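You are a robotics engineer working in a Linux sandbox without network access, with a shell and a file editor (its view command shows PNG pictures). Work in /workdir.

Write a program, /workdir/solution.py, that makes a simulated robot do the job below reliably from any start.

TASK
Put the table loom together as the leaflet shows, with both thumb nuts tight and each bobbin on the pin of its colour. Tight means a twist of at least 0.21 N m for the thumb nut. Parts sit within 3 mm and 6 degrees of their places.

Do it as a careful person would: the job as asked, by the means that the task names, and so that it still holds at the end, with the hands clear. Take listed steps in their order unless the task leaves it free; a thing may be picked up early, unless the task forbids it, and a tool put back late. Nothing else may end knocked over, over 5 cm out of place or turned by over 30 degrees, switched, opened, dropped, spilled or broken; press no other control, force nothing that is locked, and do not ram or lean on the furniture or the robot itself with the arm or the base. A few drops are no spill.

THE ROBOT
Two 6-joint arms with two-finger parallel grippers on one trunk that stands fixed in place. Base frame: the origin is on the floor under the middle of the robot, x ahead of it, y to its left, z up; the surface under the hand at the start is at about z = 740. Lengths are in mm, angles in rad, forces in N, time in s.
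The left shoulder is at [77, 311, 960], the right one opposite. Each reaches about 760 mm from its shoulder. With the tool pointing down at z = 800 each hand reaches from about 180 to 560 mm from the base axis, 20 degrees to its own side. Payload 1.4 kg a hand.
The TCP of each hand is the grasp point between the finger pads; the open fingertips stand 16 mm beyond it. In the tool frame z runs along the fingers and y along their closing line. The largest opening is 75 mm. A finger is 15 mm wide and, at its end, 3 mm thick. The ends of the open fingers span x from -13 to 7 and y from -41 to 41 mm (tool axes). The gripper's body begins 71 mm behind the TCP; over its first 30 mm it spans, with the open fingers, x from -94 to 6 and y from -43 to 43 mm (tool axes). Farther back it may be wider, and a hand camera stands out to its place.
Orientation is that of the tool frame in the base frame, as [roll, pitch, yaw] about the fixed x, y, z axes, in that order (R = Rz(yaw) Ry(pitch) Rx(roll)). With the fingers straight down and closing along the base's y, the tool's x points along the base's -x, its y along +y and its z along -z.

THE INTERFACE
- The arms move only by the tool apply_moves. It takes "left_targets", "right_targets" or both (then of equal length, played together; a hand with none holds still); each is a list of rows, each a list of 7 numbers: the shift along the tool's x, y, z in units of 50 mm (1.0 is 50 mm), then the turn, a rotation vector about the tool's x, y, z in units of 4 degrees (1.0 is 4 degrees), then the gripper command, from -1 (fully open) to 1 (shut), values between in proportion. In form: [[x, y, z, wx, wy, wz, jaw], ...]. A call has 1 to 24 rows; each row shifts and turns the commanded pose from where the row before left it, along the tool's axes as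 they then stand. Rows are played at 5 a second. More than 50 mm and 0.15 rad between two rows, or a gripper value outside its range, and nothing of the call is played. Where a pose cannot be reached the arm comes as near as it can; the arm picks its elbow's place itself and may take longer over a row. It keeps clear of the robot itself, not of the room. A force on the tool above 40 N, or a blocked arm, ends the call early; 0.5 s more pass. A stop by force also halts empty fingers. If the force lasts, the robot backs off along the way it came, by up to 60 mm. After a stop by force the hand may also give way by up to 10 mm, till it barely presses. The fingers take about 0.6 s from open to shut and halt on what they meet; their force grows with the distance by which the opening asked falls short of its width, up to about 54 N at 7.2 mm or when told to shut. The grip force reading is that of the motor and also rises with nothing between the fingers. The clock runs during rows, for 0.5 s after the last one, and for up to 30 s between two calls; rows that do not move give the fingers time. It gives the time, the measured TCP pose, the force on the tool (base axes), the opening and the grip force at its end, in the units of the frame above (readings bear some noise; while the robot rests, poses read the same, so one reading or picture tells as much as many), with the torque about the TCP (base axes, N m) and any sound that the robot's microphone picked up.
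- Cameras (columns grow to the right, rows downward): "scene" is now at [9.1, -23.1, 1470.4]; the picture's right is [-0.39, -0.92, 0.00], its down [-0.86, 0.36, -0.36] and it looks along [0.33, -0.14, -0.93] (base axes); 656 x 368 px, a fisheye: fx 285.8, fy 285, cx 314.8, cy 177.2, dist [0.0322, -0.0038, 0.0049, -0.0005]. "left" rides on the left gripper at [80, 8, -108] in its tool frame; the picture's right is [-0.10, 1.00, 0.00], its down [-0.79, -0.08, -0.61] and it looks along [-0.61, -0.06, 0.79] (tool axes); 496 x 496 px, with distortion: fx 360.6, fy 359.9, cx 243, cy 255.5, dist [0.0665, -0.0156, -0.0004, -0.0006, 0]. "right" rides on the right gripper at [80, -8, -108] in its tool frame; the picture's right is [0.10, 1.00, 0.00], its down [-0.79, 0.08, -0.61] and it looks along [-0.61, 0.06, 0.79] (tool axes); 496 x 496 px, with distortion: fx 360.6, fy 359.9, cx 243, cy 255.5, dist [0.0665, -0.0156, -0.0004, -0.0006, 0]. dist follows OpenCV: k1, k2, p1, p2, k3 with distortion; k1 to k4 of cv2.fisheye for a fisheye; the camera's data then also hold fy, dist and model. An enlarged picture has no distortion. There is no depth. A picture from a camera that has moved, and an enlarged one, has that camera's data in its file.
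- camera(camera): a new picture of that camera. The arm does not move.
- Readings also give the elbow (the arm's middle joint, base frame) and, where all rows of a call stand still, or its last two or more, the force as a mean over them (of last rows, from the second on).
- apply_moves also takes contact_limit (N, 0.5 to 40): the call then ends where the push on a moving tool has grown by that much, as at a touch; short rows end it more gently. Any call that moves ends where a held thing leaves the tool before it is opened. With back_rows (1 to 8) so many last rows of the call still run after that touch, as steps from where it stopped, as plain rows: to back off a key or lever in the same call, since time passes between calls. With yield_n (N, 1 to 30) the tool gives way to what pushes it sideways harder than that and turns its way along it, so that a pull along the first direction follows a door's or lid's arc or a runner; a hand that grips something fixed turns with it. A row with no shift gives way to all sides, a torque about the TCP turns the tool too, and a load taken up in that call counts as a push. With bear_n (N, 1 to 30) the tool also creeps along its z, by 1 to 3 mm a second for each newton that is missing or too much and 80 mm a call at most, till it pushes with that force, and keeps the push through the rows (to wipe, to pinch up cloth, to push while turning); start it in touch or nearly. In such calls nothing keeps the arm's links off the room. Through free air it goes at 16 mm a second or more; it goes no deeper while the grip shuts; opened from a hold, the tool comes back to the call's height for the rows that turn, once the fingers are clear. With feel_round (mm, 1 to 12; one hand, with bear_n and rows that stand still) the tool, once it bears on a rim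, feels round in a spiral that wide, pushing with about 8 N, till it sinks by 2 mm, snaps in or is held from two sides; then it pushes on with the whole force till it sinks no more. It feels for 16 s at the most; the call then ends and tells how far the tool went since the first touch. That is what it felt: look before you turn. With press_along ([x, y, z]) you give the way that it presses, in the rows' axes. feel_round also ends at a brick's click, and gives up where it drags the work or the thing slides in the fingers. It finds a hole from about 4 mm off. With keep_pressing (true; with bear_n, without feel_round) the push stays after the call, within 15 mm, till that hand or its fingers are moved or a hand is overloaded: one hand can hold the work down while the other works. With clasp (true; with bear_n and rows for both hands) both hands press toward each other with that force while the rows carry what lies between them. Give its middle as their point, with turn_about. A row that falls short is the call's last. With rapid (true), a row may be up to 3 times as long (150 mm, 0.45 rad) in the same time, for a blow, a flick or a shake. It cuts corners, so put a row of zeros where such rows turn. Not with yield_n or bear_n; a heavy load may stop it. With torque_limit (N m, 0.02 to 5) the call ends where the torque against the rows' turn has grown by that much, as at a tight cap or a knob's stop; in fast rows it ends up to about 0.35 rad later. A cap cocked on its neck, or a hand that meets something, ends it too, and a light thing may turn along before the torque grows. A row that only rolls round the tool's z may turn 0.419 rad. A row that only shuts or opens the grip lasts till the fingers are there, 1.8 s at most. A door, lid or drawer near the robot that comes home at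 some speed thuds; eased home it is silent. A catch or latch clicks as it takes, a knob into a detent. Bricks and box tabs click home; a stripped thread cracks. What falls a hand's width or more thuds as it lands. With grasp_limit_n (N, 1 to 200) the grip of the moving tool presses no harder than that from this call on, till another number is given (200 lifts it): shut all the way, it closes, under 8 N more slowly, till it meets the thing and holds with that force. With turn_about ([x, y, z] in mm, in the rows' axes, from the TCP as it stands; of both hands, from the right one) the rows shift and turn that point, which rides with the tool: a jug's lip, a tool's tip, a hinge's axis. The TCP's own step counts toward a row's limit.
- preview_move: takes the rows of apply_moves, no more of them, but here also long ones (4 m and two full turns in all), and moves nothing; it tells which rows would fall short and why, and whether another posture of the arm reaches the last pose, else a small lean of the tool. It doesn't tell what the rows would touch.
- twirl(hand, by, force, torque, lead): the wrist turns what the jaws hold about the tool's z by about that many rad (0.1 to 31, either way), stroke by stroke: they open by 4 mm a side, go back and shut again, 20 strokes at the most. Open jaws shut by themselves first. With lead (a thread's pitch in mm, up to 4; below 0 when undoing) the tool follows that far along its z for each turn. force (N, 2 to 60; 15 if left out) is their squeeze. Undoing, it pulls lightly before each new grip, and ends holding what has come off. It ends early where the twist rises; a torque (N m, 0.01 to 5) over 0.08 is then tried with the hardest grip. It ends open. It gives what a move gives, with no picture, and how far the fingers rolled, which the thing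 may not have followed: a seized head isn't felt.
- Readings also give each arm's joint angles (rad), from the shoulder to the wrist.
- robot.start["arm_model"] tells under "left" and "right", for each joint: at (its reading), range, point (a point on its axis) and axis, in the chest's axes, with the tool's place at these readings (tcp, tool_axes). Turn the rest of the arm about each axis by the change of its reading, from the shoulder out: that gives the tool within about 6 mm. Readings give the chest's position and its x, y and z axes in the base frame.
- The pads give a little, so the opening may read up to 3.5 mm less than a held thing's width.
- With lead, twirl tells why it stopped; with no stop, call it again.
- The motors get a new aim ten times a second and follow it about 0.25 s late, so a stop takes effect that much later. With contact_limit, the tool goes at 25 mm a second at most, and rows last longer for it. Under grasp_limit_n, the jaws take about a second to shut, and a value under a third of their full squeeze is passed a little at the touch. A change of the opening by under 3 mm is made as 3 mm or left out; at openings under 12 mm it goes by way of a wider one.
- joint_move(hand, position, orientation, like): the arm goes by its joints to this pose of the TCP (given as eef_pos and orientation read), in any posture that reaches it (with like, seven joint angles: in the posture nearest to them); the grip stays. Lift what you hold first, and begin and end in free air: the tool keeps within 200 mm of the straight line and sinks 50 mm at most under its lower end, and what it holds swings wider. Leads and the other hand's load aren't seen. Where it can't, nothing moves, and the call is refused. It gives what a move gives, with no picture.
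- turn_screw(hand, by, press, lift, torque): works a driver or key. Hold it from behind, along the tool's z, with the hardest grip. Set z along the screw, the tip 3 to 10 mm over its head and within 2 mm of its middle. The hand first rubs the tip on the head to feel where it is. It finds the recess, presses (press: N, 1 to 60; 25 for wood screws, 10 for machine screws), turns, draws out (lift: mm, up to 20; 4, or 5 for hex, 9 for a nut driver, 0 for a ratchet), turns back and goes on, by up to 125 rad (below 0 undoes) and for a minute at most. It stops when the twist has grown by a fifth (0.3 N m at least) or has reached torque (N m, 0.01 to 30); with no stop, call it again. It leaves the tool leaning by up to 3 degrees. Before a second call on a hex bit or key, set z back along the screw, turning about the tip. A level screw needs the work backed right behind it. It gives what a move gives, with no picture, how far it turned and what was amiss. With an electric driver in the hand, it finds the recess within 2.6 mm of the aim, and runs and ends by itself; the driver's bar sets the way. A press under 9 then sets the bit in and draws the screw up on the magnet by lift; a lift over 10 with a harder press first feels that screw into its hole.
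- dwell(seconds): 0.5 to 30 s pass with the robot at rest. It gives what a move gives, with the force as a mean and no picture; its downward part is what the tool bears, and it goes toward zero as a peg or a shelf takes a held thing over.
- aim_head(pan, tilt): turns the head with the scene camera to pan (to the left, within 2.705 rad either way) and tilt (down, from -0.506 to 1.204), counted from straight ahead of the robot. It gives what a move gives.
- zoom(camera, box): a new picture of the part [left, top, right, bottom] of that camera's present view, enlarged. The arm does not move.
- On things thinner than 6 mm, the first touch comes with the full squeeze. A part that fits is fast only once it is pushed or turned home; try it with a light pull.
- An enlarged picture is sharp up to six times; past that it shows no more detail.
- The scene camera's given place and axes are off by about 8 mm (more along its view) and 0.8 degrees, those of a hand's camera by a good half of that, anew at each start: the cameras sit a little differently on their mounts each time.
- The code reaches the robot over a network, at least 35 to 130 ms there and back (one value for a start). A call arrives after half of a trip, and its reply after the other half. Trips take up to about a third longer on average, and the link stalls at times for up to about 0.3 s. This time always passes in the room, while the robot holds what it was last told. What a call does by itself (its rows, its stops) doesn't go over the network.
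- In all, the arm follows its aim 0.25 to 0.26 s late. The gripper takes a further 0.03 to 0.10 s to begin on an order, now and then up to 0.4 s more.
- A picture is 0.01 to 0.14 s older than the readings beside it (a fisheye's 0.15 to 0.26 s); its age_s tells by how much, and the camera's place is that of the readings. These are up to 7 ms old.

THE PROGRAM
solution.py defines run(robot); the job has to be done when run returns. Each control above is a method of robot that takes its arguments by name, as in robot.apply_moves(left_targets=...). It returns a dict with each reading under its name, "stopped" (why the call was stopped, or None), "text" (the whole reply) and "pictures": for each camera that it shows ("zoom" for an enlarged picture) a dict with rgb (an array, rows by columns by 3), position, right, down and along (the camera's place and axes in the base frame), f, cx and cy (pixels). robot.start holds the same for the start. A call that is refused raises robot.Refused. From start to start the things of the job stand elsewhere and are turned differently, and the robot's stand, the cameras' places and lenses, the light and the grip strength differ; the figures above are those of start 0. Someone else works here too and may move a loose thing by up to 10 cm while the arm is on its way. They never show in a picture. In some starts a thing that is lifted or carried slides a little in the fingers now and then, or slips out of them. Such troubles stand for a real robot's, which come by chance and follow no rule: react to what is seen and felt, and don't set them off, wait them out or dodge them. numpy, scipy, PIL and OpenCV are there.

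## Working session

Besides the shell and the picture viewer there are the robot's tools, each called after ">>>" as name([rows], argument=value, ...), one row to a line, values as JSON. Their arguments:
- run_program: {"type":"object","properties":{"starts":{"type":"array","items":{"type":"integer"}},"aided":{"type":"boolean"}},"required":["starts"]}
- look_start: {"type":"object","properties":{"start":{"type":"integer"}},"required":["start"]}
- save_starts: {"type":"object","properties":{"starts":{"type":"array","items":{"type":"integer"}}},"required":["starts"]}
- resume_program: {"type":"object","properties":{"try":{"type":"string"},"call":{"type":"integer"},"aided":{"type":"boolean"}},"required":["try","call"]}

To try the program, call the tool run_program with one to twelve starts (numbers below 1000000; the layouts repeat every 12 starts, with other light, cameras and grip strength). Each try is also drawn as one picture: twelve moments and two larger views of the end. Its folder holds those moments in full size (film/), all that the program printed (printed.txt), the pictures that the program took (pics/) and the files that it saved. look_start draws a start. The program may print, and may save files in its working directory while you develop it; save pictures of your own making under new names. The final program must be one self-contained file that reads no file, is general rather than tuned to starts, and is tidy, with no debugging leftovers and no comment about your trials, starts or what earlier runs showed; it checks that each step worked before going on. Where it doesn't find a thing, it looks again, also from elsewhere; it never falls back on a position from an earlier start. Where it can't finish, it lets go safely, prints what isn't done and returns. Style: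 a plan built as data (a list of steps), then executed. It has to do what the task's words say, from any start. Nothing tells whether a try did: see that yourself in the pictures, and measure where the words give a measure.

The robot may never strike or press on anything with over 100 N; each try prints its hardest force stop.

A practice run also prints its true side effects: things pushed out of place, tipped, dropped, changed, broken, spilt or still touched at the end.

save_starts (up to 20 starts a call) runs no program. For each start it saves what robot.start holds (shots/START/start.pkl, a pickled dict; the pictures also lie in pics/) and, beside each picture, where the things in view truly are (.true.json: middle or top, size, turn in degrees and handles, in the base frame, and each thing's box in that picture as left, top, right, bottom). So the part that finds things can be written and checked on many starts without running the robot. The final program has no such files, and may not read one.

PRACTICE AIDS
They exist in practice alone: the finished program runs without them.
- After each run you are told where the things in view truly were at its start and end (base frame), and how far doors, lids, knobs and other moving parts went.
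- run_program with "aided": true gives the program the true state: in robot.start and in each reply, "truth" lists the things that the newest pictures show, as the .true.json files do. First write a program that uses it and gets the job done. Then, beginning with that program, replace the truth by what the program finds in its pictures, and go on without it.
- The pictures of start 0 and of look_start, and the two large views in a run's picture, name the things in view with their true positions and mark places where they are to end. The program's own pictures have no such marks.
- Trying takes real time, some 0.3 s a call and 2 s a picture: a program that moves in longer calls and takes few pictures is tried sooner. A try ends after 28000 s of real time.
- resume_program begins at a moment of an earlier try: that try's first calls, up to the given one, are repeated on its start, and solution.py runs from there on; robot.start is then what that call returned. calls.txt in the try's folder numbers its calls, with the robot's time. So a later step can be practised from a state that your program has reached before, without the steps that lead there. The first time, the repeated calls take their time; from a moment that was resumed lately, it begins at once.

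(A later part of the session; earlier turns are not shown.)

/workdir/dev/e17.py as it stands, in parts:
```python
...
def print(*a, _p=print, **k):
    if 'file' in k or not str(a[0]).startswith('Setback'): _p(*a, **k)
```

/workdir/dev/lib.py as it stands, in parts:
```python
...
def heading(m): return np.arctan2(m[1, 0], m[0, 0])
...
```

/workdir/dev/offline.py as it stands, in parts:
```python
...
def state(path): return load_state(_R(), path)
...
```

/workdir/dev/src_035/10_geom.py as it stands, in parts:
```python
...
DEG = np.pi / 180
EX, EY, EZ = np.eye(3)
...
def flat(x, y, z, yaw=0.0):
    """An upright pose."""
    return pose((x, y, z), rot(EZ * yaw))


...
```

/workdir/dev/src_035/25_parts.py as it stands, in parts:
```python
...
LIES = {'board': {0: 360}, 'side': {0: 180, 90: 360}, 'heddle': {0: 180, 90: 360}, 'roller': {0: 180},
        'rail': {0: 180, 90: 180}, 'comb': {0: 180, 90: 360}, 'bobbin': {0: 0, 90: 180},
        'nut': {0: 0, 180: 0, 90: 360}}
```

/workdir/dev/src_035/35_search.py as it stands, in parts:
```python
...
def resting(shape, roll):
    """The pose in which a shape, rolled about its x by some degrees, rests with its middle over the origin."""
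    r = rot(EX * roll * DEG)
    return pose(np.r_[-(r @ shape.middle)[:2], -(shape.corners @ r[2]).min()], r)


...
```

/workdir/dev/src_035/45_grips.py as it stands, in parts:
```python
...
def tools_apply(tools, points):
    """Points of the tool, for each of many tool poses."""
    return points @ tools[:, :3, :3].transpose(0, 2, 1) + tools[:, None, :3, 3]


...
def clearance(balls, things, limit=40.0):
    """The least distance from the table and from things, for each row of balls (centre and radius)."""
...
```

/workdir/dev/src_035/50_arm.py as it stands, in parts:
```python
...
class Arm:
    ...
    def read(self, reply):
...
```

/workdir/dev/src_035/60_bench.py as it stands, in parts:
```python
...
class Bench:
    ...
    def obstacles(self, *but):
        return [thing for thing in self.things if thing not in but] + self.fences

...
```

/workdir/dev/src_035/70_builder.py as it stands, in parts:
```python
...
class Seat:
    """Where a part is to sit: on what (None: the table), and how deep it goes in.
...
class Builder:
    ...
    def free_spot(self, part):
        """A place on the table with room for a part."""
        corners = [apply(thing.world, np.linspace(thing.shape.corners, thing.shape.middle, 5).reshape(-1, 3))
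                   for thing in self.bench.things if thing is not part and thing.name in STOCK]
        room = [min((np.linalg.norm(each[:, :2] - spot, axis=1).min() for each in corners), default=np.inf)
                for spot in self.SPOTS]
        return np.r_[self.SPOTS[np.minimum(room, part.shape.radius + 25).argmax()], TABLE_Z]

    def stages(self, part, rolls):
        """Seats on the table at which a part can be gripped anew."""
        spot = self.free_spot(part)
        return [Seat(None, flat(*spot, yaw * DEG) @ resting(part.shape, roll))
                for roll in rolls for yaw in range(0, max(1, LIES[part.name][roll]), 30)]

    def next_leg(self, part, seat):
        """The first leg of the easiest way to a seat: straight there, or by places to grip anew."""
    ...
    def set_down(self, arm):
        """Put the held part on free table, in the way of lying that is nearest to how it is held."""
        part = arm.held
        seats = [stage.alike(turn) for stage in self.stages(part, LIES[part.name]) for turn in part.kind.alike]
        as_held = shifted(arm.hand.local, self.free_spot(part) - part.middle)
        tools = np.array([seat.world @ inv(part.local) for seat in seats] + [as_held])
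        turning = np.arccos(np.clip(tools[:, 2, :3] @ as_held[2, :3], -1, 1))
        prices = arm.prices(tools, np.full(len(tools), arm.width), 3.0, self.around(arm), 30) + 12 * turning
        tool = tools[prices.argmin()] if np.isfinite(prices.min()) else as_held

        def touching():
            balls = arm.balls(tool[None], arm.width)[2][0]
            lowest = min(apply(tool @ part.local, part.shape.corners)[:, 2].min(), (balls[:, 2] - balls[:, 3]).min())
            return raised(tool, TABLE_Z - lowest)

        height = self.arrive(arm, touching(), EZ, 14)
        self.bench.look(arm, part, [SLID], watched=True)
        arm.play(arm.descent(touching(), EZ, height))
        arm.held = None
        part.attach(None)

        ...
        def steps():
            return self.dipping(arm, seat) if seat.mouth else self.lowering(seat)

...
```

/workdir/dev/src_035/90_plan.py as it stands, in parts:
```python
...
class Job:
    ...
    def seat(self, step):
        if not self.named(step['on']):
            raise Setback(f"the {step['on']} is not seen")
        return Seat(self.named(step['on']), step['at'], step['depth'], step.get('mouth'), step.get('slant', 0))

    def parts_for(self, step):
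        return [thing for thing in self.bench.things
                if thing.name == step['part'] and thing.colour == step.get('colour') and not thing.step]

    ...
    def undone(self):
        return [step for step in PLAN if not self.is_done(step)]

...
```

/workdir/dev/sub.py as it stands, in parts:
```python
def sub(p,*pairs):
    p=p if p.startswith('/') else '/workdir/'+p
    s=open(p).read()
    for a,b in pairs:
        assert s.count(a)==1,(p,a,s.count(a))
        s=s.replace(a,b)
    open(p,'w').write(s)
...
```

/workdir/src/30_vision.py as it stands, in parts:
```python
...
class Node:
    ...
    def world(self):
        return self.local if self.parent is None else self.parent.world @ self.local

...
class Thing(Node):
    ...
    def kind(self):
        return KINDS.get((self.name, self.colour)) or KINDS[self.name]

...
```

```bash
cd /workdir && cat src/45_grips.py && sed -n 60,139p src/20_shape.py && cat dev/sub.py && cat dev/e17.py
```

```text
# ---------------------------------------------------------------------------
# Ways to hold each kind of part
# ---------------------------------------------------------------------------

PAD_MIDDLE = np.array([-2.0, 0.0, 5.0])
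PAD_POINTS = np.array([(x, 0, z) for z in np.arange(14.0, -10, -2.5) for x in np.arange(5, 0.83 * z - 18, -2.5)])
FINGER_POINTS = finger_points()


def tools_apply(tools, points):
    """Points of the tool, for each of many tool poses."""
    return points @ tools[:, :3, :3].transpose(0, 2, 1) + tools[:, None, :3, 3]


def spins(count, axis=EZ):
    return [pose(r=rot(axis * a)) for a in np.arange(count) * 2 * np.pi / count]


class Kind:
    """A kind of part: its shape and weight, the turns that leave it alike, and its grips as tool poses in its frame.

    Each pinch is a turn (degrees) that takes y to its closing line, a width, and places for the pads' middle,
    with a price for each.
    """

    def __init__(self, shape, weight, alike, pinches):
        self.shape, self.weight, self.alike = SHAPES[shape], weight, np.array(alike)
        grips, widths, prices = [], [], []
        for (turn, width, places), lean in itertools.product(pinches, np.arange(-90, 91, 7.5) * DEG):
            turn = rot(np.multiply(turn, DEG))
            frame = turn @ rot(-EY * lean) @ DOWN
            for x, z, price in places:
                grips.append(pose(turn @ (x, 0, z) - frame @ PAD_MIDDLE, frame))
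                widths.append(width)
                prices.append(price)
        grips, widths = np.array(grips), np.array(widths, float)
        across = grips[:, None, :3, 1] * widths[:, None, None] / 2
        pads, fingers = tools_apply(grips, PAD_POINTS), tools_apply(grips, FINGER_POINTS[::2] * (1, 0, 1))
        palm = palm_balls(0)
        touch = np.min([(self.distance(pads + side * (across - unit(across))) < 0).sum(1) for side in (-1, 1)], 0)
        room = np.min([self.distance(fingers + side * (across + 2 * unit(across))).min(1) for side in (-1, 1)], 0)
        keep = (touch >= 8) & (room > 0.3) & ((self.distance(tools_apply(grips, palm[:, :3])) - palm[:, 3]).min(1) > 6)
        self.grips, self.widths, self.prices = grips[keep], widths[keep], (prices + 14 / np.maximum(touch, 1))[keep]
        spans = (np.linspace(a, b, 2 + int((b - a) // 14)) for a, b in zip(self.shape.low, self.shape.high))
        grid = np.array(list(itertools.product(*spans)))
        self.points = np.vstack([grid[self.shape.distance(grid) < 5], self.shape.corners[::5]])

    def distance(self, points):
        return self.shape.distance(points.reshape(-1, 3)).reshape(points.shape[:-1])


def places(xs, zs, price=0.0, per_mm=0.0):
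    return [(x, z, price + per_mm * abs(x)) for x in xs for z in zs]


def kinds():
    square = (0, 0, 0)
    barrel = places((-45, -20, 0, 20), (0, 4), per_mm=0.015)
    plank = (places((-38, -20, 0, 20), (66, 74), per_mm=0.015) + places((-76, -60), (52,), per_mm=0.02)
             + places((-77,), (70,), per_mm=0.02))
    return {
        'side': Kind('side', 1.45, spins(2), [(square, 16, plank)]),
        'heddle': Kind('heddle', 0.55, spins(2), [(square, 10, places((-52, -40, -20, 0), (109,), per_mm=0.01)
                                                   + places((-55,), (80, 95), 0.8))]),
        'roller': Kind('roller', 0.7, [a @ b for a in spins(2) for b in spins(45, EX)],
                       [(square, 32.6, barrel), (square, 23.4, places((-94, -91, 91, 94), (0, 2.5, 5), 1.0))]),
        ('roller', 'red'): Kind('roller', 0.7, spins(2), [((roll, 0, 0), 32.6, barrel) for roll in range(-40, 41, 10)]),
        'rail': Kind('rail', 0.22, spins(2),
                     [(square, 18, places((-76, -60, -45, -22, 0), (12, 13.5, 15), per_mm=0.015))]),
        'nut': Kind('nut', 0.1, spins(72),
                    [(square, 28.4, places((0,), (15, 16.5)) + places((-3, -6), (15,), per_mm=0.1)),
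                     ((180, 0, 0), 28.4, places((0,), (-3.5, -7), 2.0))]),
        'bobbin': Kind('bobbin', 0.15, spins(36), [(square, 27.5, places((0,), (26, 33)))]),
        'comb': Kind('comb', 0.15, spins(2), [(square, 12, places((-13, 0), (28,)))]
                     + [((0, 0, bearing), 19, places((0,), (66, 76), 0.6)) for bearing in range(0, 180, 15)])}


KINDS = kinds()


def way_out(tools):
    """The steepest way by which open fingers slip off what is between them."""
    closing = tools[..., :3, 1]
    return unit(EZ - closing[..., 2:] * closing)


def clearance(balls, things, limit=40.0):
    """The least distance from the table and from things, for each row of balls (centre and radius)."""
    centres, radii = balls[..., :3].reshape(-1, 3), balls[..., 3].ravel()
    least = np.minimum(centres[:, 2] - TABLE_Z - radii, limit)
    for thing in things:
        own = apply(inv(thing.world), centres)
        near = np.maximum(thing.shape.low - own, own - thing.shape.high).max(1) - radii < least
        if near.any():
            least[near] = np.minimum(least[near], thing.shape.distance(own[near]) - radii[near])
    return least.reshape(balls.shape[:-1]).min(-1)
                self.line(a - half * EY, a + half * EY, normals[i - 1], normals[i], rounding=rounding * outer)

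    def pocket(self, x, y, z, half_x, half_y):
        """The rim of a dark rectangular hole in a top face."""
        for side in (-1, 1):
            self.line((x - half_x, y + side * half_y, z), (x + half_x, y + side * half_y, z), EZ, dark=-side * EY)
            self.line((x + side * half_x, y - half_y, z), (x + side * half_x, y + half_y, z), EZ, dark=-side * EX)

    def lathe(self, origin, axis, profile, rings=(), bare=(), weight=1.0):
        """A turned part from (height, radius) pairs; rings names the corners that show as edges."""
        origin = np.array(origin, float)
        points = np.array([(profile[0][0], 0), *profile, (profile[-1][0], 0)], float)
        steps = np.diff(points, axis=0)
        normals = unit(steps * (1, -1))
        for i in rings:
            self.ring(origin + profile[i][0] * axis, axis, profile[i][1], normals[i], normals[i + 1], weight=weight)
        u = unit(np.cross(axis, EX if abs(axis[0]) < 0.9 else EY))
        round_ = [rot(axis * a) @ u for a in np.arange(12) * np.pi / 6]
        for i, ((h0, r0), (h1, r1)) in enumerate(zip(profile, profile[1:])):
            if h1 - h0 < 0.5:
                continue
            self.solid([origin + h * axis + r * out for h, r in ((h0, r0), (h1, r1)) for out in round_])
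            slope = (r1 - r0) / (h1 - h0)
            for h in np.arange(h0 + 0.7, h1 - 0.6, self.SPACING) if i not in bare else ():
                self.tubes.append([*(origin + h * axis), *axis, r0 + slope * (h - h0), slope, weight])

    def finish(self):
        self.edges = np.array(self.edges, float).reshape(-1, 17)
        self.tubes = np.array(self.tubes, float).reshape(-1, 9)
        most = max(len(s) for s in self.solids)
        self.solids = np.array([np.vstack([s, np.repeat(s[:1], most - len(s), 0)]) for s in self.solids])
        self.corners = np.vstack(self.pieces)
        self.low, self.high = self.corners.min(0), self.corners.max(0)
        self.middle = (self.low + self.high) / 2
        self.radius = np.linalg.norm(self.corners - self.middle, axis=1).max()
        return self

    def outline(self, eye):
        """Points, tangents, darker sides and weights of the edges that face an eye."""
        points, tangents, first, second, dark, weight, rounding = np.split(self.edges, [3, 6, 9, 12, 15, 16], axis=1)
        sight = unit(eye - points)
        facing = np.array([(sight * first).sum(1), (sight * second).sum(1)])
        rim = unit(np.cross(tangents, sight))
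        rim *= np.sign((rim * (first + second)).sum(1, keepdims=True))
        out = np.where(facing.min(0)[:, None] > 0.1, unit(first + second), rim)
        found = [np.hstack([points + rounding * (out - first - second), tangents, dark, weight])[facing.max(0) > 0.06]]
        if len(self.tubes):
            centre, axis, radius, slope, weight = np.split(self.tubes, [3, 6, 7, 8], axis=1)
            height = ((eye - centre) * axis).sum(1, keepdims=True)
            across = eye - centre - height * axis
            cos = (radius + slope * height) / np.maximum(np.linalg.norm(across, axis=1, keepdims=True), 1e-6)
            sin = np.sqrt(np.maximum(1 - cos ** 2, 0))
            for side in (-1, 1):
                out = cos * unit(across) + side * sin * np.cross(axis, unit(across))
                rows = np.hstack([centre + radius * out, unit(axis + slope * out), 0 * out, weight])
                found.append(rows[np.abs(cos[:, 0]) < 0.9])
        return np.split(np.vstack(found), [3, 6, 9], axis=1)

    def hides(self, eye, points, grow):
        """Which points are hidden from an eye by the solids, grown by a margin."""
        rays = points - eye
        length = np.linalg.norm(rays, axis=1)
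        nearest = np.clip(rays @ (self.middle - eye) / length ** 2, 0, 1)
        near = np.linalg.norm(eye + nearest[:, None] * rays - self.middle, axis=1) < self.radius + max(grow, 0)
        hidden = np.zeros(len(points), bool)
        if near.any():
            normals = self.solids[..., :3]
            start = (normals @ eye + self.solids[..., 3] - grow)[..., None]
            rate = normals @ rays[near].T
            rate[np.abs(rate) < 1e-9] = 1e-9
            cross = -start / rate
            enter = np.where(rate < 0, cross, 0).max(1).clip(0)
            leave = np.where(rate > 0, cross, 1).min(1).clip(max=1)
            hidden[near] = (enter < leave).any(0)
        return hidden

    def distance(self, points):
        """A lower bound of each point's distance from the solids; below zero inside."""
        return np.concatenate([(self.solids[..., :3] @ some.T + self.solids[..., 3:]).max(1).min(0)
                               for some in np.array_split(points, 1 + len(points) // 4000)])
def sub(p,*pairs):
    p=p if p.startswith('/') else '/workdir/'+p
    s=open(p).read()
    for a,b in pairs:
        assert s.count(a)==1,(p,a,s.count(a))
        s=s.replace(a,b)
    open(p,'w').write(s)
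def between(p,a,b,new):
    """replace from the start of a up to (not including) b"""
    p=p if p.startswith('/') else '/workdir/'+p
    s=open(p).read(); assert s.count(a)==1,(a,s.count(a)); i=s.index(a); j=len(s) if b is None else s.index(b,i+len(a))
    open(p,'w').write(s[:i]+new+s[j:])
# let every part fall once after the lift; skip steps that keep failing
PLAN[:] = [s for s in PLAN if 'fit' in s]
_pick = Builder.pick
_D = dict(step=None, done=set(), rng=None, fails=0)
DROP = dict(side=0.35, heddle=1, roller=0.3, rail=1, nut=1, bobbin=1, comb=1)
def _truths(b, name):
    return [(t['centre'], t['yaw'], t['tilt']) for t in b.robot.last.get('truth') or [] if name in t['name']]
def _drop_pick(self, arm, part, grip):
    _pick(self, arm, part, grip)
    if _D['step'] in _D['done']: return
    _D['done'].add(_D['step']); rng = _D['rng']
    if rng.random() > DROP[part.name]: return
    up = rng.uniform(0, 30); where = part.middle.copy()
    self.go(arm, arm.line(raised(arm.aimed, up)) + [arm.calibration.aim(raised(arm.aimed, up))])
    self.go(arm, [arm.aim] * 5, arm.width + 16); self.go(arm, [arm.aim] * 3, 0.0) if False else None
    arm.held = None; part.attach(None); self.bench.lose(part)
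    self.bench.robot.camera(camera='scene')
    t = min(_truths(self.bench, part.name), key=lambda t: np.linalg.norm(t[0] - where), default=None)
    log('DROPPED', _D['step'], f'from {24 + up:.0f}', where, '->', t)
    raise Setback('dropped on purpose')
Builder.pick = _drop_pick
_execute = Job.execute
def _exec(self, step):
    if _D['rng'] is None: _D['rng'] = np.random.default_rng(int(abs(self.bench.robot.start['left_eef_pos'][0]) * 10))
    if _D['step'] != step['fit']: _D['fails'] = 0
    _D['step'] = step['fit']
    try: _execute(self, step)
    except self.troubles as e:
        _D['fails'] += 1 + 2 * ('no grip' in str(e) or 'not found' in str(e)) + 9 * (not self.named(step['on']))
        if _D['fails'] > 6:
            log('SKIP', step['fit'], e); print('SKIP', step['fit'], e); PLAN.remove(step); return
        raise
Job.execute = _exec
def print(*a, _p=print, **k):
    if 'file' in k or not str(a[0]).startswith('Setback'): _p(*a, **k)
```

```bash
cd /workdir && cat src/25_parts.py && cat dev/offline.py && cat /tmp/ly.py
```

```text
# The loom's measures. Each part's origin is the middle of its underside, a roller's its centre.
TABLE_Z = 740.0
TRAY_FLOOR = 3.6
BOARD_TOP = 22.0
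FRAME_X, SIDE_Y = 25.0, 75.0
TENON = 14.0
SIDE_TOP, STUD_TOP = 84.0, 106.0
RAIL_HEIGHT = 12.0
NOTCH_X, NOTCH_DEPTH = 60.0, 19.0
AXLE, AXLE_Z, KNOB_END = 6.0, 69.6, 99.0
PIN_X, PIN_YS, PIN_TOP = -100.0, (78.0, 36.0, -6.0), 52.0
COMB_Y = -64.0
FLOORS = {'tray': TRAY_FLOOR, 'board': BOARD_TOP}


def board_shape():
    s = Shape()
    s.prism([(-125, 0), (125, 0), (125, BOARD_TOP), (-125, BOARD_TOP)], 100, skip=(0,))
    for side in (-1, 1):
        s.line((side * 125, -100, 0), (side * 125, 100, 0), side * EX, weight=0.3)
        s.line((-125, side * 100, 0), (125, side * 100, 0), side * EY, weight=0.3)
        for end in (-1, 1):
            s.pocket(FRAME_X + end * 50, side * SIDE_Y, BOARD_TOP, 15.4, 8.3)
    s.block((-125, 125), (-100, 100), (0, BOARD_TOP))
    s.pocket(FRAME_X, 0, BOARD_TOP, 5.3, 60.3)
    s.pocket(PIN_X, COMB_Y, BOARD_TOP, 6.3, 22.4)
    for y in PIN_YS:
        s.ring(np.array([PIN_X, y, BOARD_TOP + 0.2]), EZ, 18, (0, 1))
        s.lathe((PIN_X, y, 0), EZ, [(BOARD_TOP, 3), (PIN_TOP - 1.5, 3), (PIN_TOP, 1.5)], bare=(1,), weight=0.6)
    return s.finish()


def side_shape():
    s = Shape()
    floor = SIDE_TOP - NOTCH_DEPTH
    half = [(35, TENON), (35, 0), (65, 0), (65, TENON), (85, TENON), (85, SIDE_TOP), (68.2, SIDE_TOP), (68.2, floor),
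            (51.8, floor), (51.8, SIDE_TOP)]
    s.prism(half + [(-x, z) for x, z in half[::-1]], 8)
    s.block((-85, 85), (-8, 8), (TENON, floor))
    s.block((-51.8, 51.8), (-8, 8), (TENON, SIDE_TOP))
    s.lathe((0, 0, 0), EZ, [(SIDE_TOP, 3), (STUD_TOP - 1.5, 3), (STUD_TOP, 1.5)], bare=(1,), weight=0.6)
    for end in (-1, 1):
        s.block((end * 68.2, end * 85), (-8, 8), (TENON, SIDE_TOP))
        s.block((end * 35, end * 65), (-8, 8), (0, TENON + 1))
        s.lathe((end * 34, 0, 0), EZ, [(SIDE_TOP, 3), (SIDE_TOP + 7, 3), (SIDE_TOP + 8, 2)], rings=(0,), bare=(1,))
    return s.finish()


def rail_shape():
    s = Shape()
    s.prism([(-85, 0), (85, 0), (85, RAIL_HEIGHT), (-85, RAIL_HEIGHT)], 9)
    s.block((-85, 85), (-9, 9), (0, RAIL_HEIGHT))
    for x, (z, facing) in itertools.product((-34, 0, 34), ((0, -1), (RAIL_HEIGHT, 1))):
        s.ring(np.array([x, 0, z]), EZ, 3.3, (0, facing), dark=-1, weight=2.5)
    return s.finish()


def heddle_shape():
    s = Shape()
    s.prism([(-60, 0), (60, 0), (60, 118), (-60, 118)], 5)
    s.block((-60, 60), (-5, 5), (0, 118))
    window = [(-51, 26.3), (51, 26.3), (51, 100.3), (-51, 100.3)]
    for side, (a, b) in itertools.product((-1, 1), zip(window, np.roll(window, 1, 0))):
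        s.line((a[0], side * 5, a[1]), (b[0], side * 5, b[1]), side * EY, weight=0.3)
    return s.finish()


def roller_shape():
    s = Shape()
    half = [(64, 16.3), (64, AXLE), (86, AXLE), (86, 11.7), (96, 11.7), (KNOB_END, 9)]
    s.lathe((0, 0, 0), EX, [(-h, r) for h, r in half[::-1]] + half, rings=(0, 2, 3, 4, 5, 6, 7, 8, 9, 11))
    for end in (-1, 1):
        s.ring(EX * end * 55, EX, 16.3, (1, 0))
    s.band(EX, (-41, -37, -33, 33, 37, 41), 16.3)
    return s.finish()


def bobbin_shape():
    s = Shape()
    s.lathe((0, 0, 0), EZ, [(0, 14.1), (4.2, 14.1), (4.2, 13.5), (41, 13.5), (41, 14.1), (45, 14.1)], rings=(0, 4, 5))
    for z, facing in ((0, -1), (45, 1)):
        s.ring(EZ * z, EZ, 4.5, (0, facing), dark=-1, weight=0.5)
    s.band(EZ, (12, 19, 26, 33), 13.5)
    return s.finish()


def nut_shape():
    s = Shape()
    s.lathe((0, 0, 0), EZ, [(0, 9), (5, 9), (5, 14.1), (15, 14.1)], rings=(0, 2, 3))
    for z, facing in ((0, -1), (15, 1)):
        s.ring(EZ * z, EZ, 3.0, (0, facing), dark=-1)
    return s.finish()


def comb_shape():
    s = Shape()
    s.prism([(-22, 0), (22, 0), (22, 36), (-22, 36)], 6)
    s.block((-22, 22), (-6, 6), (0, 36))
    s.lathe((0, 0, 0), EZ, [(36, 6), (52, 8.8), (84, 9.9), (92, 6.1)], rings=(3,))
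    return s.finish()


def disc_shape():
    s = Shape()
    s.block((-1, 1), (-1, 1), (-2, -1))
    s.band(EZ, (0.5,), 12)
    return s.finish()


def leaflet_shape():
    """The room that is left to the leaflet, behind the board."""
    s = Shape()
    s.block((152, 220), (-185, 185), (0, 260))
    return s.finish()


def trunk_shape():
    """The room that is left to the robot's own body."""
    s = Shape()
    s.block((-200, 172), (-400, 400), (600, 940))
    return s.finish()


def tray_shape():
    s = Shape()
    for side in (-1, 1):
        s.block((side * 120, side * 125), (-130, 130), (0, 14))
        s.block((-125, 125), (side * 125, side * 130), (0, 14))
    s.block((-125, 125), (-130, 130), (0, TRAY_FLOOR))
    return s.finish()


SHAPES = {'board': board_shape(), 'side': side_shape(), 'rail': rail_shape(), 'heddle': heddle_shape(),
          'roller': roller_shape(), 'bobbin': bobbin_shape(), 'nut': nut_shape(), 'comb': comb_shape(),
          'disc': disc_shape(), 'leaflet': leaflet_shape(), 'trunk': trunk_shape(), 'tray': tray_shape()}

# How many there are of each part, and how it can lie: its roll, and the period of its yaw then, in degrees.
STOCK = {'side': 2, 'heddle': 1, 'roller': 2, 'rail': 2, 'comb': 1, 'bobbin': 3, 'nut': 2}
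LIES = {'board': {0: 360}, 'side': {0: 180, 90: 360}, 'heddle': {0: 180, 90: 360}, 'roller': {0: 180},
        'rail': {0: 180, 90: 180}, 'comb': {0: 180, 90: 360}, 'bobbin': {0: 0, 90: 180},
        'nut': {0: 0, 180: 0, 90: 360}}
exec(open('/workdir/dev/lib.py').read())
_h=open('/workdir/dev/hooks.py').read(); exec(_h[_h.index('def desc('):_h.index('_run =')])
import json
exec(_h[_h.index('def save_state('):_h.index('def desc(')]); _T={'calls':0}
def truth_of(*a): return ''
def dump_look(*a): pass
class _R: Refused=ValueError
def state(path): return load_state(_R(), path)
def picdata(path):
    d=json.load(open(path.replace('.png','.json'))); d['rgb']=cv2.imread(path)[...,::-1].copy(); return d
def pics_of(run): return sorted(p for p in glob.glob(f'/workdir/runs/{run}/pics/*zoom.png'))
def pano(path, head):
    d=pickle.load(open(path[:-3]+'pkl','rb')); d['rgb']=cv2.imread(path)[...,::-1].copy(); return Picture(d, head)
def fresh(k):
    """job after the first survey of start k (12..23), from saved pictures"""
    import os
    if os.path.exists(f'/tmp/fresh{k}_16.pkl'): return state(f'/tmp/fresh{k}_16.pkl')
    job=state(f'/workdir/runs/023_start{k}/state_16.pkl'); b=job.bench; pics=pics_of(f'023_start{k}')[-2:]
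    b.panorama=lambda: pano(f'/workdir/runs/023_start{k}/pano_14.png', b.head)
    b.shoot=lambda arm,*a: Picture(picdata(pics[b.arms.index(arm)]), arm.camera)
    job.surveyor.find_head_mount=lambda cov: setattr(b.head,'cov',Surveyor.STEADY)
    for a in b.arms: a.calibration=Calibration(a.link); a.hand.local=a.calibration.predict(a.q)[0]
    print('missing', job.surveyor.survey()); save_state(job, f'/tmp/fresh{k}'); return job
def pic_by_call(run):
    calls=[int(l.split()[0]) for l in open(f'/workdir/runs/{run}/calls.txt') if l.split()[-1]=='zoom']
    pics=sorted(glob.glob(f'/workdir/runs/{run}/pics/*zoom.png'),key=lambda p:int(p.split('/')[-1].split('_')[0]))
    assert len(calls)==len(pics),(len(calls),len(pics))
    return dict(zip(calls,pics))
def looks(run):
    """all look dumps of a run"""
    out=[]
    with open(f'/workdir/runs/{run}/looks.pkl','rb') as f:
        while True:
            try: out.append(pickle.load(f))
            except EOFError: return out
_base={}
def at_look(run,d):
    """job, arm, focus at a dumped look; its pictures come from the run's folder"""
    if run not in _base:
        s=pickle.load(open(sorted(glob.glob(f'/workdir/runs/{run}/state_*.pkl'))[0],'rb')); _base[run]=(s['start'],s['fisheye'],pic_by_call(run))
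    start,fish,pics=_base[run]; job=state(dict(d,start=start,fisheye=fish)); b=job.bench
    arm=[a for a in b.arms if a.name==d['arm']][0]; c=d['calls']-d['n']+1
    b.shoot=lambda a,*_: Picture(picdata(pics[c if a is arm else d['calls']]),a.camera); b.glance=lambda p: picdata(pics[c+1])
    return job,arm,None if d['focus'] is None else job.nodes[d['focus']]
exec(open('/workdir/dev/offline.py').read())
import sys,time
def log(*a): pass
run=sys.argv[1]; rng=np.random.default_rng(0)
states=sorted(glob.glob(f'/workdir/runs/{run}/state_*.pkl'),key=lambda p:int(p.split('_')[-1][:-4]))
seen=set()
for f in states:
    job=state(f); b=job.bench; B=job.builder
    steps=job.undone()
    if not steps or 'fit' not in steps[0] or steps[0]['fit'] in seen: continue
    step=steps[0]; seen.add(step['fit'])
    if step['part'] not in sys.argv[2:]: continue
    seat=job.seat(step); part=min(job.parts_for(step),key=lambda p:np.linalg.norm(p.at-seat.world[:3,3])); w=part.world
    for roll in [r for r in LIES[part.name] if r]:
      for yaw in ((0,180) if part.name in('side','heddle','rail','comb') else (0,90,200,290)):
        h=heading(w)+yaw*DEG; r=resting(part.shape,roll)
        shift=rot(EZ*h)@(0,-(part.shape.high[2]/2+5) if roll==90 else 0,0)
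        xy=w[:2,3]+shift[:2]; part.put(flat(*xy,floor_under(xy[None],b.things)[0],h)@r,None)
        lift=0
        while clearance(np.pad(apply(part.world,part.kind.points),((0,0),(0,1))),[t for t in b.obstacles(part) if t.name in('tray','rail')])<-0.5 and lift<20: part.put(raised(part.local,2),None); lift+=2
        ov=job.surveyor.overlaps(part); t=time.time()
        try: leg=B.next_leg(part,seat); res=f'{leg.price:.1f} {leg.arm.name} to {"seat" if leg.seat.base else "table lean %d"%(lean_of(leg.seat.world)/DEG)}'
        except Setback as e: res='NONE'
        print(step['fit'],roll,yaw,'lift',lift,'overlap' if ov else '',res,f'{time.time()-t:.0f}s',flush=True)
```

```bash
cd /workdir; cat dev/sum.py; ls runs | sed 's/_start.*//' | uniq -c; df -h . | tail -1
```

```text
"""python3 dev/sum.py RUN : one line per start of steps and setbacks"""
import glob,re,sys
for d in sorted(glob.glob(f'/workdir/runs/{sys.argv[1]}_start*'),key=lambda d:int(d.split('start')[1])):
    out=[]; step=None; last=''
    for l in open(d+'/trace.txt'):
        m=re.match(r'\[\s*(\d+)\s+(\d+)s\] (STEP|SETBACK|end|  STOPPED|  gone:|  HEARD|Traceback)(.*)',l)
        if not m: continue
        c,t,k,r=m.groups(); r=r.strip()
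        if k=='STEP': step=r.replace('fit the ','').replace('tighten the ','T:')
        elif k=='SETBACK': out.append(f'{c}<{step}> {r[:60]}')
        elif k=='end': out.append(f'end {t}s')
        else: out.append(f'{c} {k.strip()} {r[:45]}')
    print(d.split('start')[1]+':',' | '.join(out)[:int(sys.argv[2]) if len(sys.argv)>2 else 900])
      1 002
      1 003
      1 004
      2 005
      1 006
      1 007
      1 008
      1 009
      1 010
      1 011
      1 012
      2 013
      1 014
      3 015
      1 016
      3 017
      1 018
      1 019
      1 020
      1 021
      1 022
     12 023
      1 024
     12 025
      4 026
      3 027
      1 028
     12 029
      1 030
     12 031
     12 032
      1 033
     12 034
     12 035
      2 036
      8 037
/dev/vda        252G   28G   54G  35% /
```

```bash
cd /workdir && for r in 031 032 034; do echo == $r; python3 dev/sum.py $r 700; done
```

```text
== 031
48: 521 gone: bobbin red [ 517.7 -351.7  743.4] | end 2911s
49: end 3110s
50: 330<right nut> the bobbin nearby is not seen | 339 gone: bobbin blue [ 511.9 -244.6  744.2] | end 3020s
51: 172 STOPPED right: stopped in row 3 (right hand): the hel | 172<warp roller> stopped in row 3 (right hand): the held thing left the tool; | end 3035s
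52: end 3121s
53: end 3507s
54: 885 STOPPED right: stopped in row 15 (right hand): the he | 885<comb> stopped in row 15 (right hand): the held thing left the tool | end 3161s
55: 237<warp roller> the warp roller does not sit in its place | 329 gone: nut None [ 468.3 -280.5  743.5] | 329 gone: nut None [ 470.4 -345.2  743.6] | end 3244s
56: end 3066s
57: end 2878s
58: 645<T:left nut> something is in the way | 712<yellow bobbin> something is in the way | end 3221s
59: end 2979s
== 032
60: 309<right nut> the nut is not seen | 318 gone: nut None [ 457.6 -260.8  743.5] | end 3512s
61: 236 gone: nut None [ 457.6 -341.9  743.6] | 236 gone: nut None [ 458.8 -277.   743.6] | end 3165s
62: 320<right nut> the nut is not seen | 331 gone: nut None [ 450.2 -278.7  743.5] | end 3500s
63: 4<None> -1.0026667 is not a number from -1 to 1 | 5<None> -1.0026667 is not a number from -1 to 1 | 244 gone: comb None [ 490.9 -324.3  743.6] | 244 gone: nut None [ 464.5 -175.1  743.5] | 244 gone: nut None [ 464.5 -240.   743.6] | 594<T:left nut> something is in the way | end 3108s
64: 665 gone: heddle None [ 608.3 -119.4  747.4] | end 3379s
65: 184 STOPPED right: right hand out of reach, approached as | 184<warp roller> right hand out of reach, approached as far as the arm can: r | 198 STOPPED right: right hand out of reach, approached as | 198<warp roller> right hand out of reach, approached as far as the arm can: r | 212 STOPPED right: right hand out of reach, approached as | 212<warp roller> right hand out of reach, approached as far as the arm can: r | 226 STOPPED right: right hand out of reach, approached as | 226<warp roller> right hand out of reach, approached as far as the arm can: r | 240 STOPPED right: right hand out of reach, approached as | 240<warp roller> right hand out of reach, approached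 as far as the arm can: r | 
66: 572<T:left nut> something is in the way | end 3173s
67: 765 STOPPED right: stopped in row 4 (right hand): the hel | 765<comb> stopped in row 4 (right hand): the held thing left the tool; | end 3271s
68: 238 gone: nut None [ 471.8 -258.7  743.5] | 238 gone: nut None [ 469.2 -323.9  743.5] | end 3347s
69: end 3149s
70: 651<T:left nut> something is in the way | end 3294s
71: 49 STOPPED left: stopped in row 1 (left hand): the held  | 49<right side> stopped in row 1 (left hand): the held thing left the tool;  | 850<comb> the comb is not seen | 864<comb> the comb is not seen | 878<comb> the comb is not seen | 892<comb> the comb is not seen | 906<comb> the comb is not seen | end 3333s
== 034
72: 314<right nut> the nut is not seen | 323 gone: nut None [ 458.7 -261.2  743.5] | 567<T:right nut> the nut does not go down | end 4563s
73: end 4344s
74: end 4048s
75: end 3775s
76: 242 gone: bobbin red [ 540.3 -396.2  743.7] | end 4281s
77: end 4357s
78: end 3942s
79: end 4106s
80: end 3747s
81: end 3840s
82: 310<right nut> the nut is not seen | 319 gone: nut None [ 476.2 -228.2  743.6] | end 4265s
83: end 4662s
```

```bash
cd /workdir && python3 - <<'EOF'
exec(open('dev/sub.py').read())
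sub('src/70_builder.py',
('''        """Seats on the table at which a part can be gripped anew."""
        spot = self.free_spot(part)
        return [Seat(None, flat(*spot, yaw * DEG) @ resting(part.shape, roll))
                for roll in rolls for yaw in range(0, max(1, LIES[part.name][roll]), 30)]
''',
'''        """Seats on the table, clear of all else, at which a part can be gripped anew."""
        spot = self.free_spot(part)
        poses = np.array([flat(*spot, yaw * DEG) @ resting(part.shape, roll)
                          for roll in rolls for yaw in range(0, max(1, LIES[part.name][roll]), 30)])
        points = np.pad(tools_apply(poses, part.kind.points) + 8 * EZ, ((0, 0), (0, 0), (0, 1)))
        return [Seat(None, each) for each in poses[clearance(points, self.bench.obstacles(part)) > 6]]
'''),
('''        part = arm.held
        seats = [stage.alike''','''        part, arm.bias = arm.held, np.zeros(6)
        seats = [stage.alike'''))
EOF
sed -n 1,40p dev/lib.py; cat build.py; grep -n "def resting" -A12 src/*.py; grep -n "def grounded" -A22 src/*.py; ls runs/037_start1 | head -30
```

```text
import glob,pickle,sys,time
sys.path.insert(0,'/workdir/dev')
log=print
def show(f,t): print(t)
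for _f in sorted(glob.glob('/workdir/src/*.py')):
    exec(compile(open(_f).read(),_f,'exec'))
from mont import mont
np.set_printoptions(precision=2,suppress=True,linewidth=200)
def campose(d): 
    return pose(d['position'],Rotation.from_matrix(np.array([d['right'],d['down'],d['along']]).T).as_matrix())
def heading(m): return np.arctan2(m[1, 0], m[0, 0])
def lean_of(m): return np.arccos(np.clip(m[2, 2], -1, 1))
def dg(g): return np.r_[g[:3],g[3:]/DEG]
def overlay(fit,pic,scale=2,box=None):
    im=cv2.resize(pic.rgb[...,::-1],None,fx=scale,fy=scale,interpolation=cv2.INTER_CUBIC).copy()
    for p in fit.probes:
        if p.picture is pic:
            miss=p.miss if p.miss is not None else np.zeros(len(p))
            for (u,v),m in zip((p.pixels()+.5)*scale-.5,miss):
                cv2.circle(im,(int(round(u*8)),int(round(v*8))),9,(0,255,0) if abs(m)<1 else (255,0,255),-1,cv2.LINE_AA,3)
    return im
def loadlog(run): return pickle.load(open(glob.glob(f'/workdir/runs/{run:03d}_*/log.pkl')[0],'rb'))
def true_world(truth):
    out=[]
    for t in truth:
        k=[k for k in SHAPES if k in t['name']]
        if not k: continue
        k=k[0]; x,y,z=t['centre']; yaw=t['yaw']*DEG
        if k in('board','side','rail','tray'): yaw+=np.pi/2
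        z0=z if k=='roller' else t['foot_top_z'][0]
        out.append(Node(t['name'],flat(x,y,z0,yaw),SHAPES[k],cov=spread((1,1,.05),(.05,.05,1))))
    return out
"""python3 build.py [final | dev [experiment file]]"""
import glob, sys
text = ''.join(open(f).read() for f in sorted(glob.glob('/workdir/src/*.py')))
if sys.argv[1] == 'final':
    text = ''.join(l for l in text.splitlines(True) if not l.rstrip().endswith('#DEV'))
else:
    text += open('/workdir/dev/hooks.py').read() + ''.join(open(f).read() for f in sys.argv[2:])
compile(text, 'solution.py', 'exec')
open('/workdir/solution.py', 'w').write(text)
src/35_search.py:21:def resting(shape, roll):
src/35_search.py-22-    """The pose in which a shape, rolled about its x by some degrees, rests with its middle over the origin."""
src/35_search.py-23-    r = rot(EX * roll * DEG)
src/35_search.py-24-    return pose(np.r_[-(r @ shape.middle)[:2], -(shape.corners @ r[2]).min()], r)
src/35_search.py-25-
src/35_search.py-26-
src/35_search.py-27-def grounded(part, things):
src/35_search.py-28-    """A part's pose; if it nearly lies on a floor, with its nearly level axes made level and set down there."""
src/35_search.py-29-    place = part.world
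src/35_search.py-30-    for i in (0, 1, 2, 0, 1):
src/35_search.py-31-        axis = place[:3, i]
src/35_search.py-32-        if abs(axis[2]) < np.sin(6 * DEG):
src/35_search.py-33-            place = turned(place, part.middle, np.cross(axis, unit(axis * (1, 1, 0))))
src/35_search.py:27:def grounded(part, things):
src/35_search.py-28-    """A part's pose; if it nearly lies on a floor, with its nearly level axes made level and set down there."""
src/35_search.py-29-    place = part.world
src/35_search.py-30-    for i in (0, 1, 2, 0, 1):
src/35_search.py-31-        axis = place[:3, i]
src/35_search.py-32-        if abs(axis[2]) < np.sin(6 * DEG):
src/35_search.py-33-            place = turned(place, part.middle, np.cross(axis, unit(axis * (1, 1, 0))))
src/35_search.py-34-    drop = apply(place, part.shape.corners)[:, 2].min() - floor_under(part.middle[None, :2], things)[0]
src/35_search.py-35-    return raised(place, -drop) if abs(drop) < 2.5 else part.world
src/35_search.py-36-
src/35_search.py-37-
src/35_search.py-38-def colour_of(picture, thing, blockers):
src/35_search.py-39-    """The name of the colour that most of a thing's painted points show; None if too few are in sight."""
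src/35_search.py-40-    points = apply(thing.world, np.reshape(thing.shape.paint, (-1, 3)))
src/35_search.py-41-    for other in blockers:
src/35_search.py-42-        back = inv(other.world)
src/35_search.py-43-        points = points[~other.shape.hides(apply(back, picture.camera.at), apply(back, points), other.margin - 0.3)]
src/35_search.py-44-    pixels = picture.project(points)[0]
src/35_search.py-45-    pixels = pixels[picture.inside(pixels)]
src/35_search.py-46-    if len(pixels) < 4:
src/35_search.py-47-        return None
src/35_search.py-48-    misses = np.log(picture.sample(picture.rgb, pixels) + 15.0)[:, None] - np.log(np.add(list(COLOURS.values()), 15))
src/35_search.py-49-    return list(COLOURS)[np.bincount(misses.std(2).argmin(1)).argmax()]
calls.txt
film
film.png
looks.pkl
ov
pano_112.jpg
pano_112.pkl
pano_134.jpg
pano_134.pkl
pano_14.jpg
pano_14.pkl
pano_187.jpg
pano_187.pkl
pano_209.jpg
pano_209.pkl
pano_264.jpg
pano_264.pkl
pano_288.jpg
pano_288.pkl
pano_30.jpg
pano_30.pkl
pano_339.jpg
pano_339.pkl
pano_363.jpg
pano_363.pkl
pano_414.jpg
pano_414.pkl
pano_444.jpg
pano_444.pkl
pano_473.jpg
```

```bash
cd /workdir && for d in runs/034_start* runs/032_start* runs/031_start*; do awk -v d=$d '/STEP/{s=$0; sub(/.*STEP /,"",s)} /direct/{p=$NF} / leg /{ for(i=1;i<=NF;i++) if($i=="leg") l=$(i+1); if (p+0>5 || p=="inf") printf "%s | %s direct %s leg %s\n", d, s, p, l}' $d/trace.txt; done | sed 's/runs\///' | awk '{k=$0; sub(/^[^|]*\| /,"",k); sub(/ direct.*/,"",k); n[k]++; v[k]=v[k] " " substr($1,10) ":" $(NF-2) "/" $NF} END{for(k in n) print k, n[k], substr(v[k],1,600)}'
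```

```text
fit the warp roller 11  77:inf/12.3 83:inf/12.8 65:inf/12.1 67:5.5/5.5 71:inf/12.8 49:5.7/5.7 50:5.1/5.1 53:5.2/5.2 55:inf/12.4 56:5.1/5.1 58:5.4/5.4
fit the left nut 3  82:5.2/5.2 70:5.4/5.4 58:5.3/5.3
fit the right rail 21  72:5.4/5.4 73:5.3/5.3 74:5.2/5.2 79:5.4/5.4 80:5.2/5.2 82:6.0/6.0 83:5.7/5.7 60:5.3/5.3 61:5.3/5.3 62:5.3/5.3 67:5.3/5.3 68:5.3/5.3 70:6.3/6.3 71:5.8/5.8 48:5.3/5.3 49:5.3/5.3 50:5.3/5.3 55:5.2/5.2 56:5.3/5.3 58:6.0/6.0 59:5.9/5.9
```

```bash
cd /workdir && cat > /tmp/st.py <<'EOF'
exec(open('/workdir/dev/offline.py').read())
import time
def log(*a): pass
new=Builder.stages
def old(self, part, rolls):
    spot = self.free_spot(part)
    return [Seat(None, flat(*spot, yaw * DEG) @ resting(part.shape, roll)) for roll in rolls for yaw in range(0, max(1, LIES[part.name][roll]), 30)]
for run,want in [a.split(':') for a in sys.argv[1:]]:
    states=sorted(glob.glob(f'/workdir/runs/{run}/state_*.pkl'),key=lambda p:int(p.split('_')[-1][:-4]))
    for f in states:
        job=state(f); B=job.builder; steps=job.undone()
        if not steps or steps[0].get('fit','').replace(' ','')!=want: continue
        step=steps[0]; seat=job.seat(step); part=min(job.parts_for(step),key=lambda p:np.linalg.norm(p.at-seat.world[:3,3]))
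        for name,fn in (('old',old),('new',new)):
            Builder.stages=fn; t=time.time()
            try: leg=B.next_leg(part,seat); res=f'{leg.price:.1f} {leg.arm.name} to {"seat" if leg.seat.base else "table %s yaw %d"%(leg.seat.world[:3,3],heading(leg.seat.world)/DEG)}'
            except Setback as e: res='NONE'
            print(run,want,name,len(B.stages(part,[0])),len(B.stages(part,LIES[part.name])),res,f'{time.time()-t:.0f}s',flush=True)
        break
EOF
python3 /tmp/st.py 034_start77:warproller 034_start83:warproller 032_start65:warproller 032_start71:warproller 031_start55:warproller 037_start1:rightrail 034_start82:rightrail 034_start76:heddle 034_start76:rightside 2>&1 | tail -30
```

```text
034_start77 warproller old 6 6 12.3 right to table [330.  100.  756.3] yaw 119 19s
034_start77 warproller new 5 5 12.3 right to table [330.  100.  756.3] yaw 119 16s
034_start83 warproller old 6 6 12.8 right to table [380.    0.  756.3] yaw 119 17s
034_start83 warproller new 3 3 12.8 right to table [380.    0.  756.3] yaw 119 10s
032_start65 warproller old 6 6 12.1 right to table [330.  100.  756.3] yaw -29 17s
032_start65 warproller new 5 5 12.1 right to table [330.  100.  756.3] yaw -29 14s
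032_start71 warproller old 6 6 12.8 right to table [380.    0.  756.3] yaw 119 15s
032_start71 warproller new 3 3 12.8 right to table [380.    0.  756.3] yaw 119 9s
031_start55 warproller old 6 6 12.4 right to table [380.    0.  756.3] yaw 119 16s
031_start55 warproller new 3 3 12.4 right to table [380.    0.  756.3] yaw 119 9s
037_start1 rightrail old 6 12 5.3 right to seat 2s
037_start1 rightrail new 2 5 5.3 right to seat 1s
034_start82 rightrail old 6 12 6.0 left to seat 2s
034_start82 rightrail new 3 6 6.0 left to seat 1s
034_start76 heddle old 6 18 3.7 left to seat 0s
034_start76 heddle new 4 4 3.7 left to seat 0s
034_start76 rightside old 6 18 3.4 right to seat 0s
034_start76 rightside new 4 5 3.4 right to seat 0s
```

```bash
cd /workdir && python3 build.py final && awk 'length>120' solution.py | wc -l && python3 -m pyflakes solution.py 2>&1 | head; diff solution.py dev/final_035.py; cp solution.py dev/final_038.py; rm -rf dev/src_038; cp -r src dev/src_038
```

```text
0
python3.13: No module named pyflakes
659d658
<             kept = np.vstack([kept, np.r_[kept[0, :-6], np.zeros(6)]])      # the last node may not have moved at all
1788c1787
<         """Seats on the table, clear of all else, at which a part can be gripped anew."""
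---
>         """Seats on the table at which a part can be gripped anew."""
1790,1793c1789,1790
<         poses = np.array([flat(*spot, yaw * DEG) @ resting(part.shape, roll)
<                           for roll in rolls for yaw in range(0, max(1, LIES[part.name][roll]), 30)])
<         points = np.pad(tools_apply(poses, part.kind.points) + 8 * EZ, ((0, 0), (0, 0), (0, 1)))
<         return [Seat(None, each) for each in poses[clearance(points, self.bench.obstacles(part)) > 6]]
---
>         return [Seat(None, flat(*spot, yaw * DEG) @ resting(part.shape, roll))
>                 for roll in rolls for yaw in range(0, max(1, LIES[part.name][roll]), 30)]
1894c1891
<         part, arm.bias = arm.held, np.zeros(6)
---
>         part = arm.held
```

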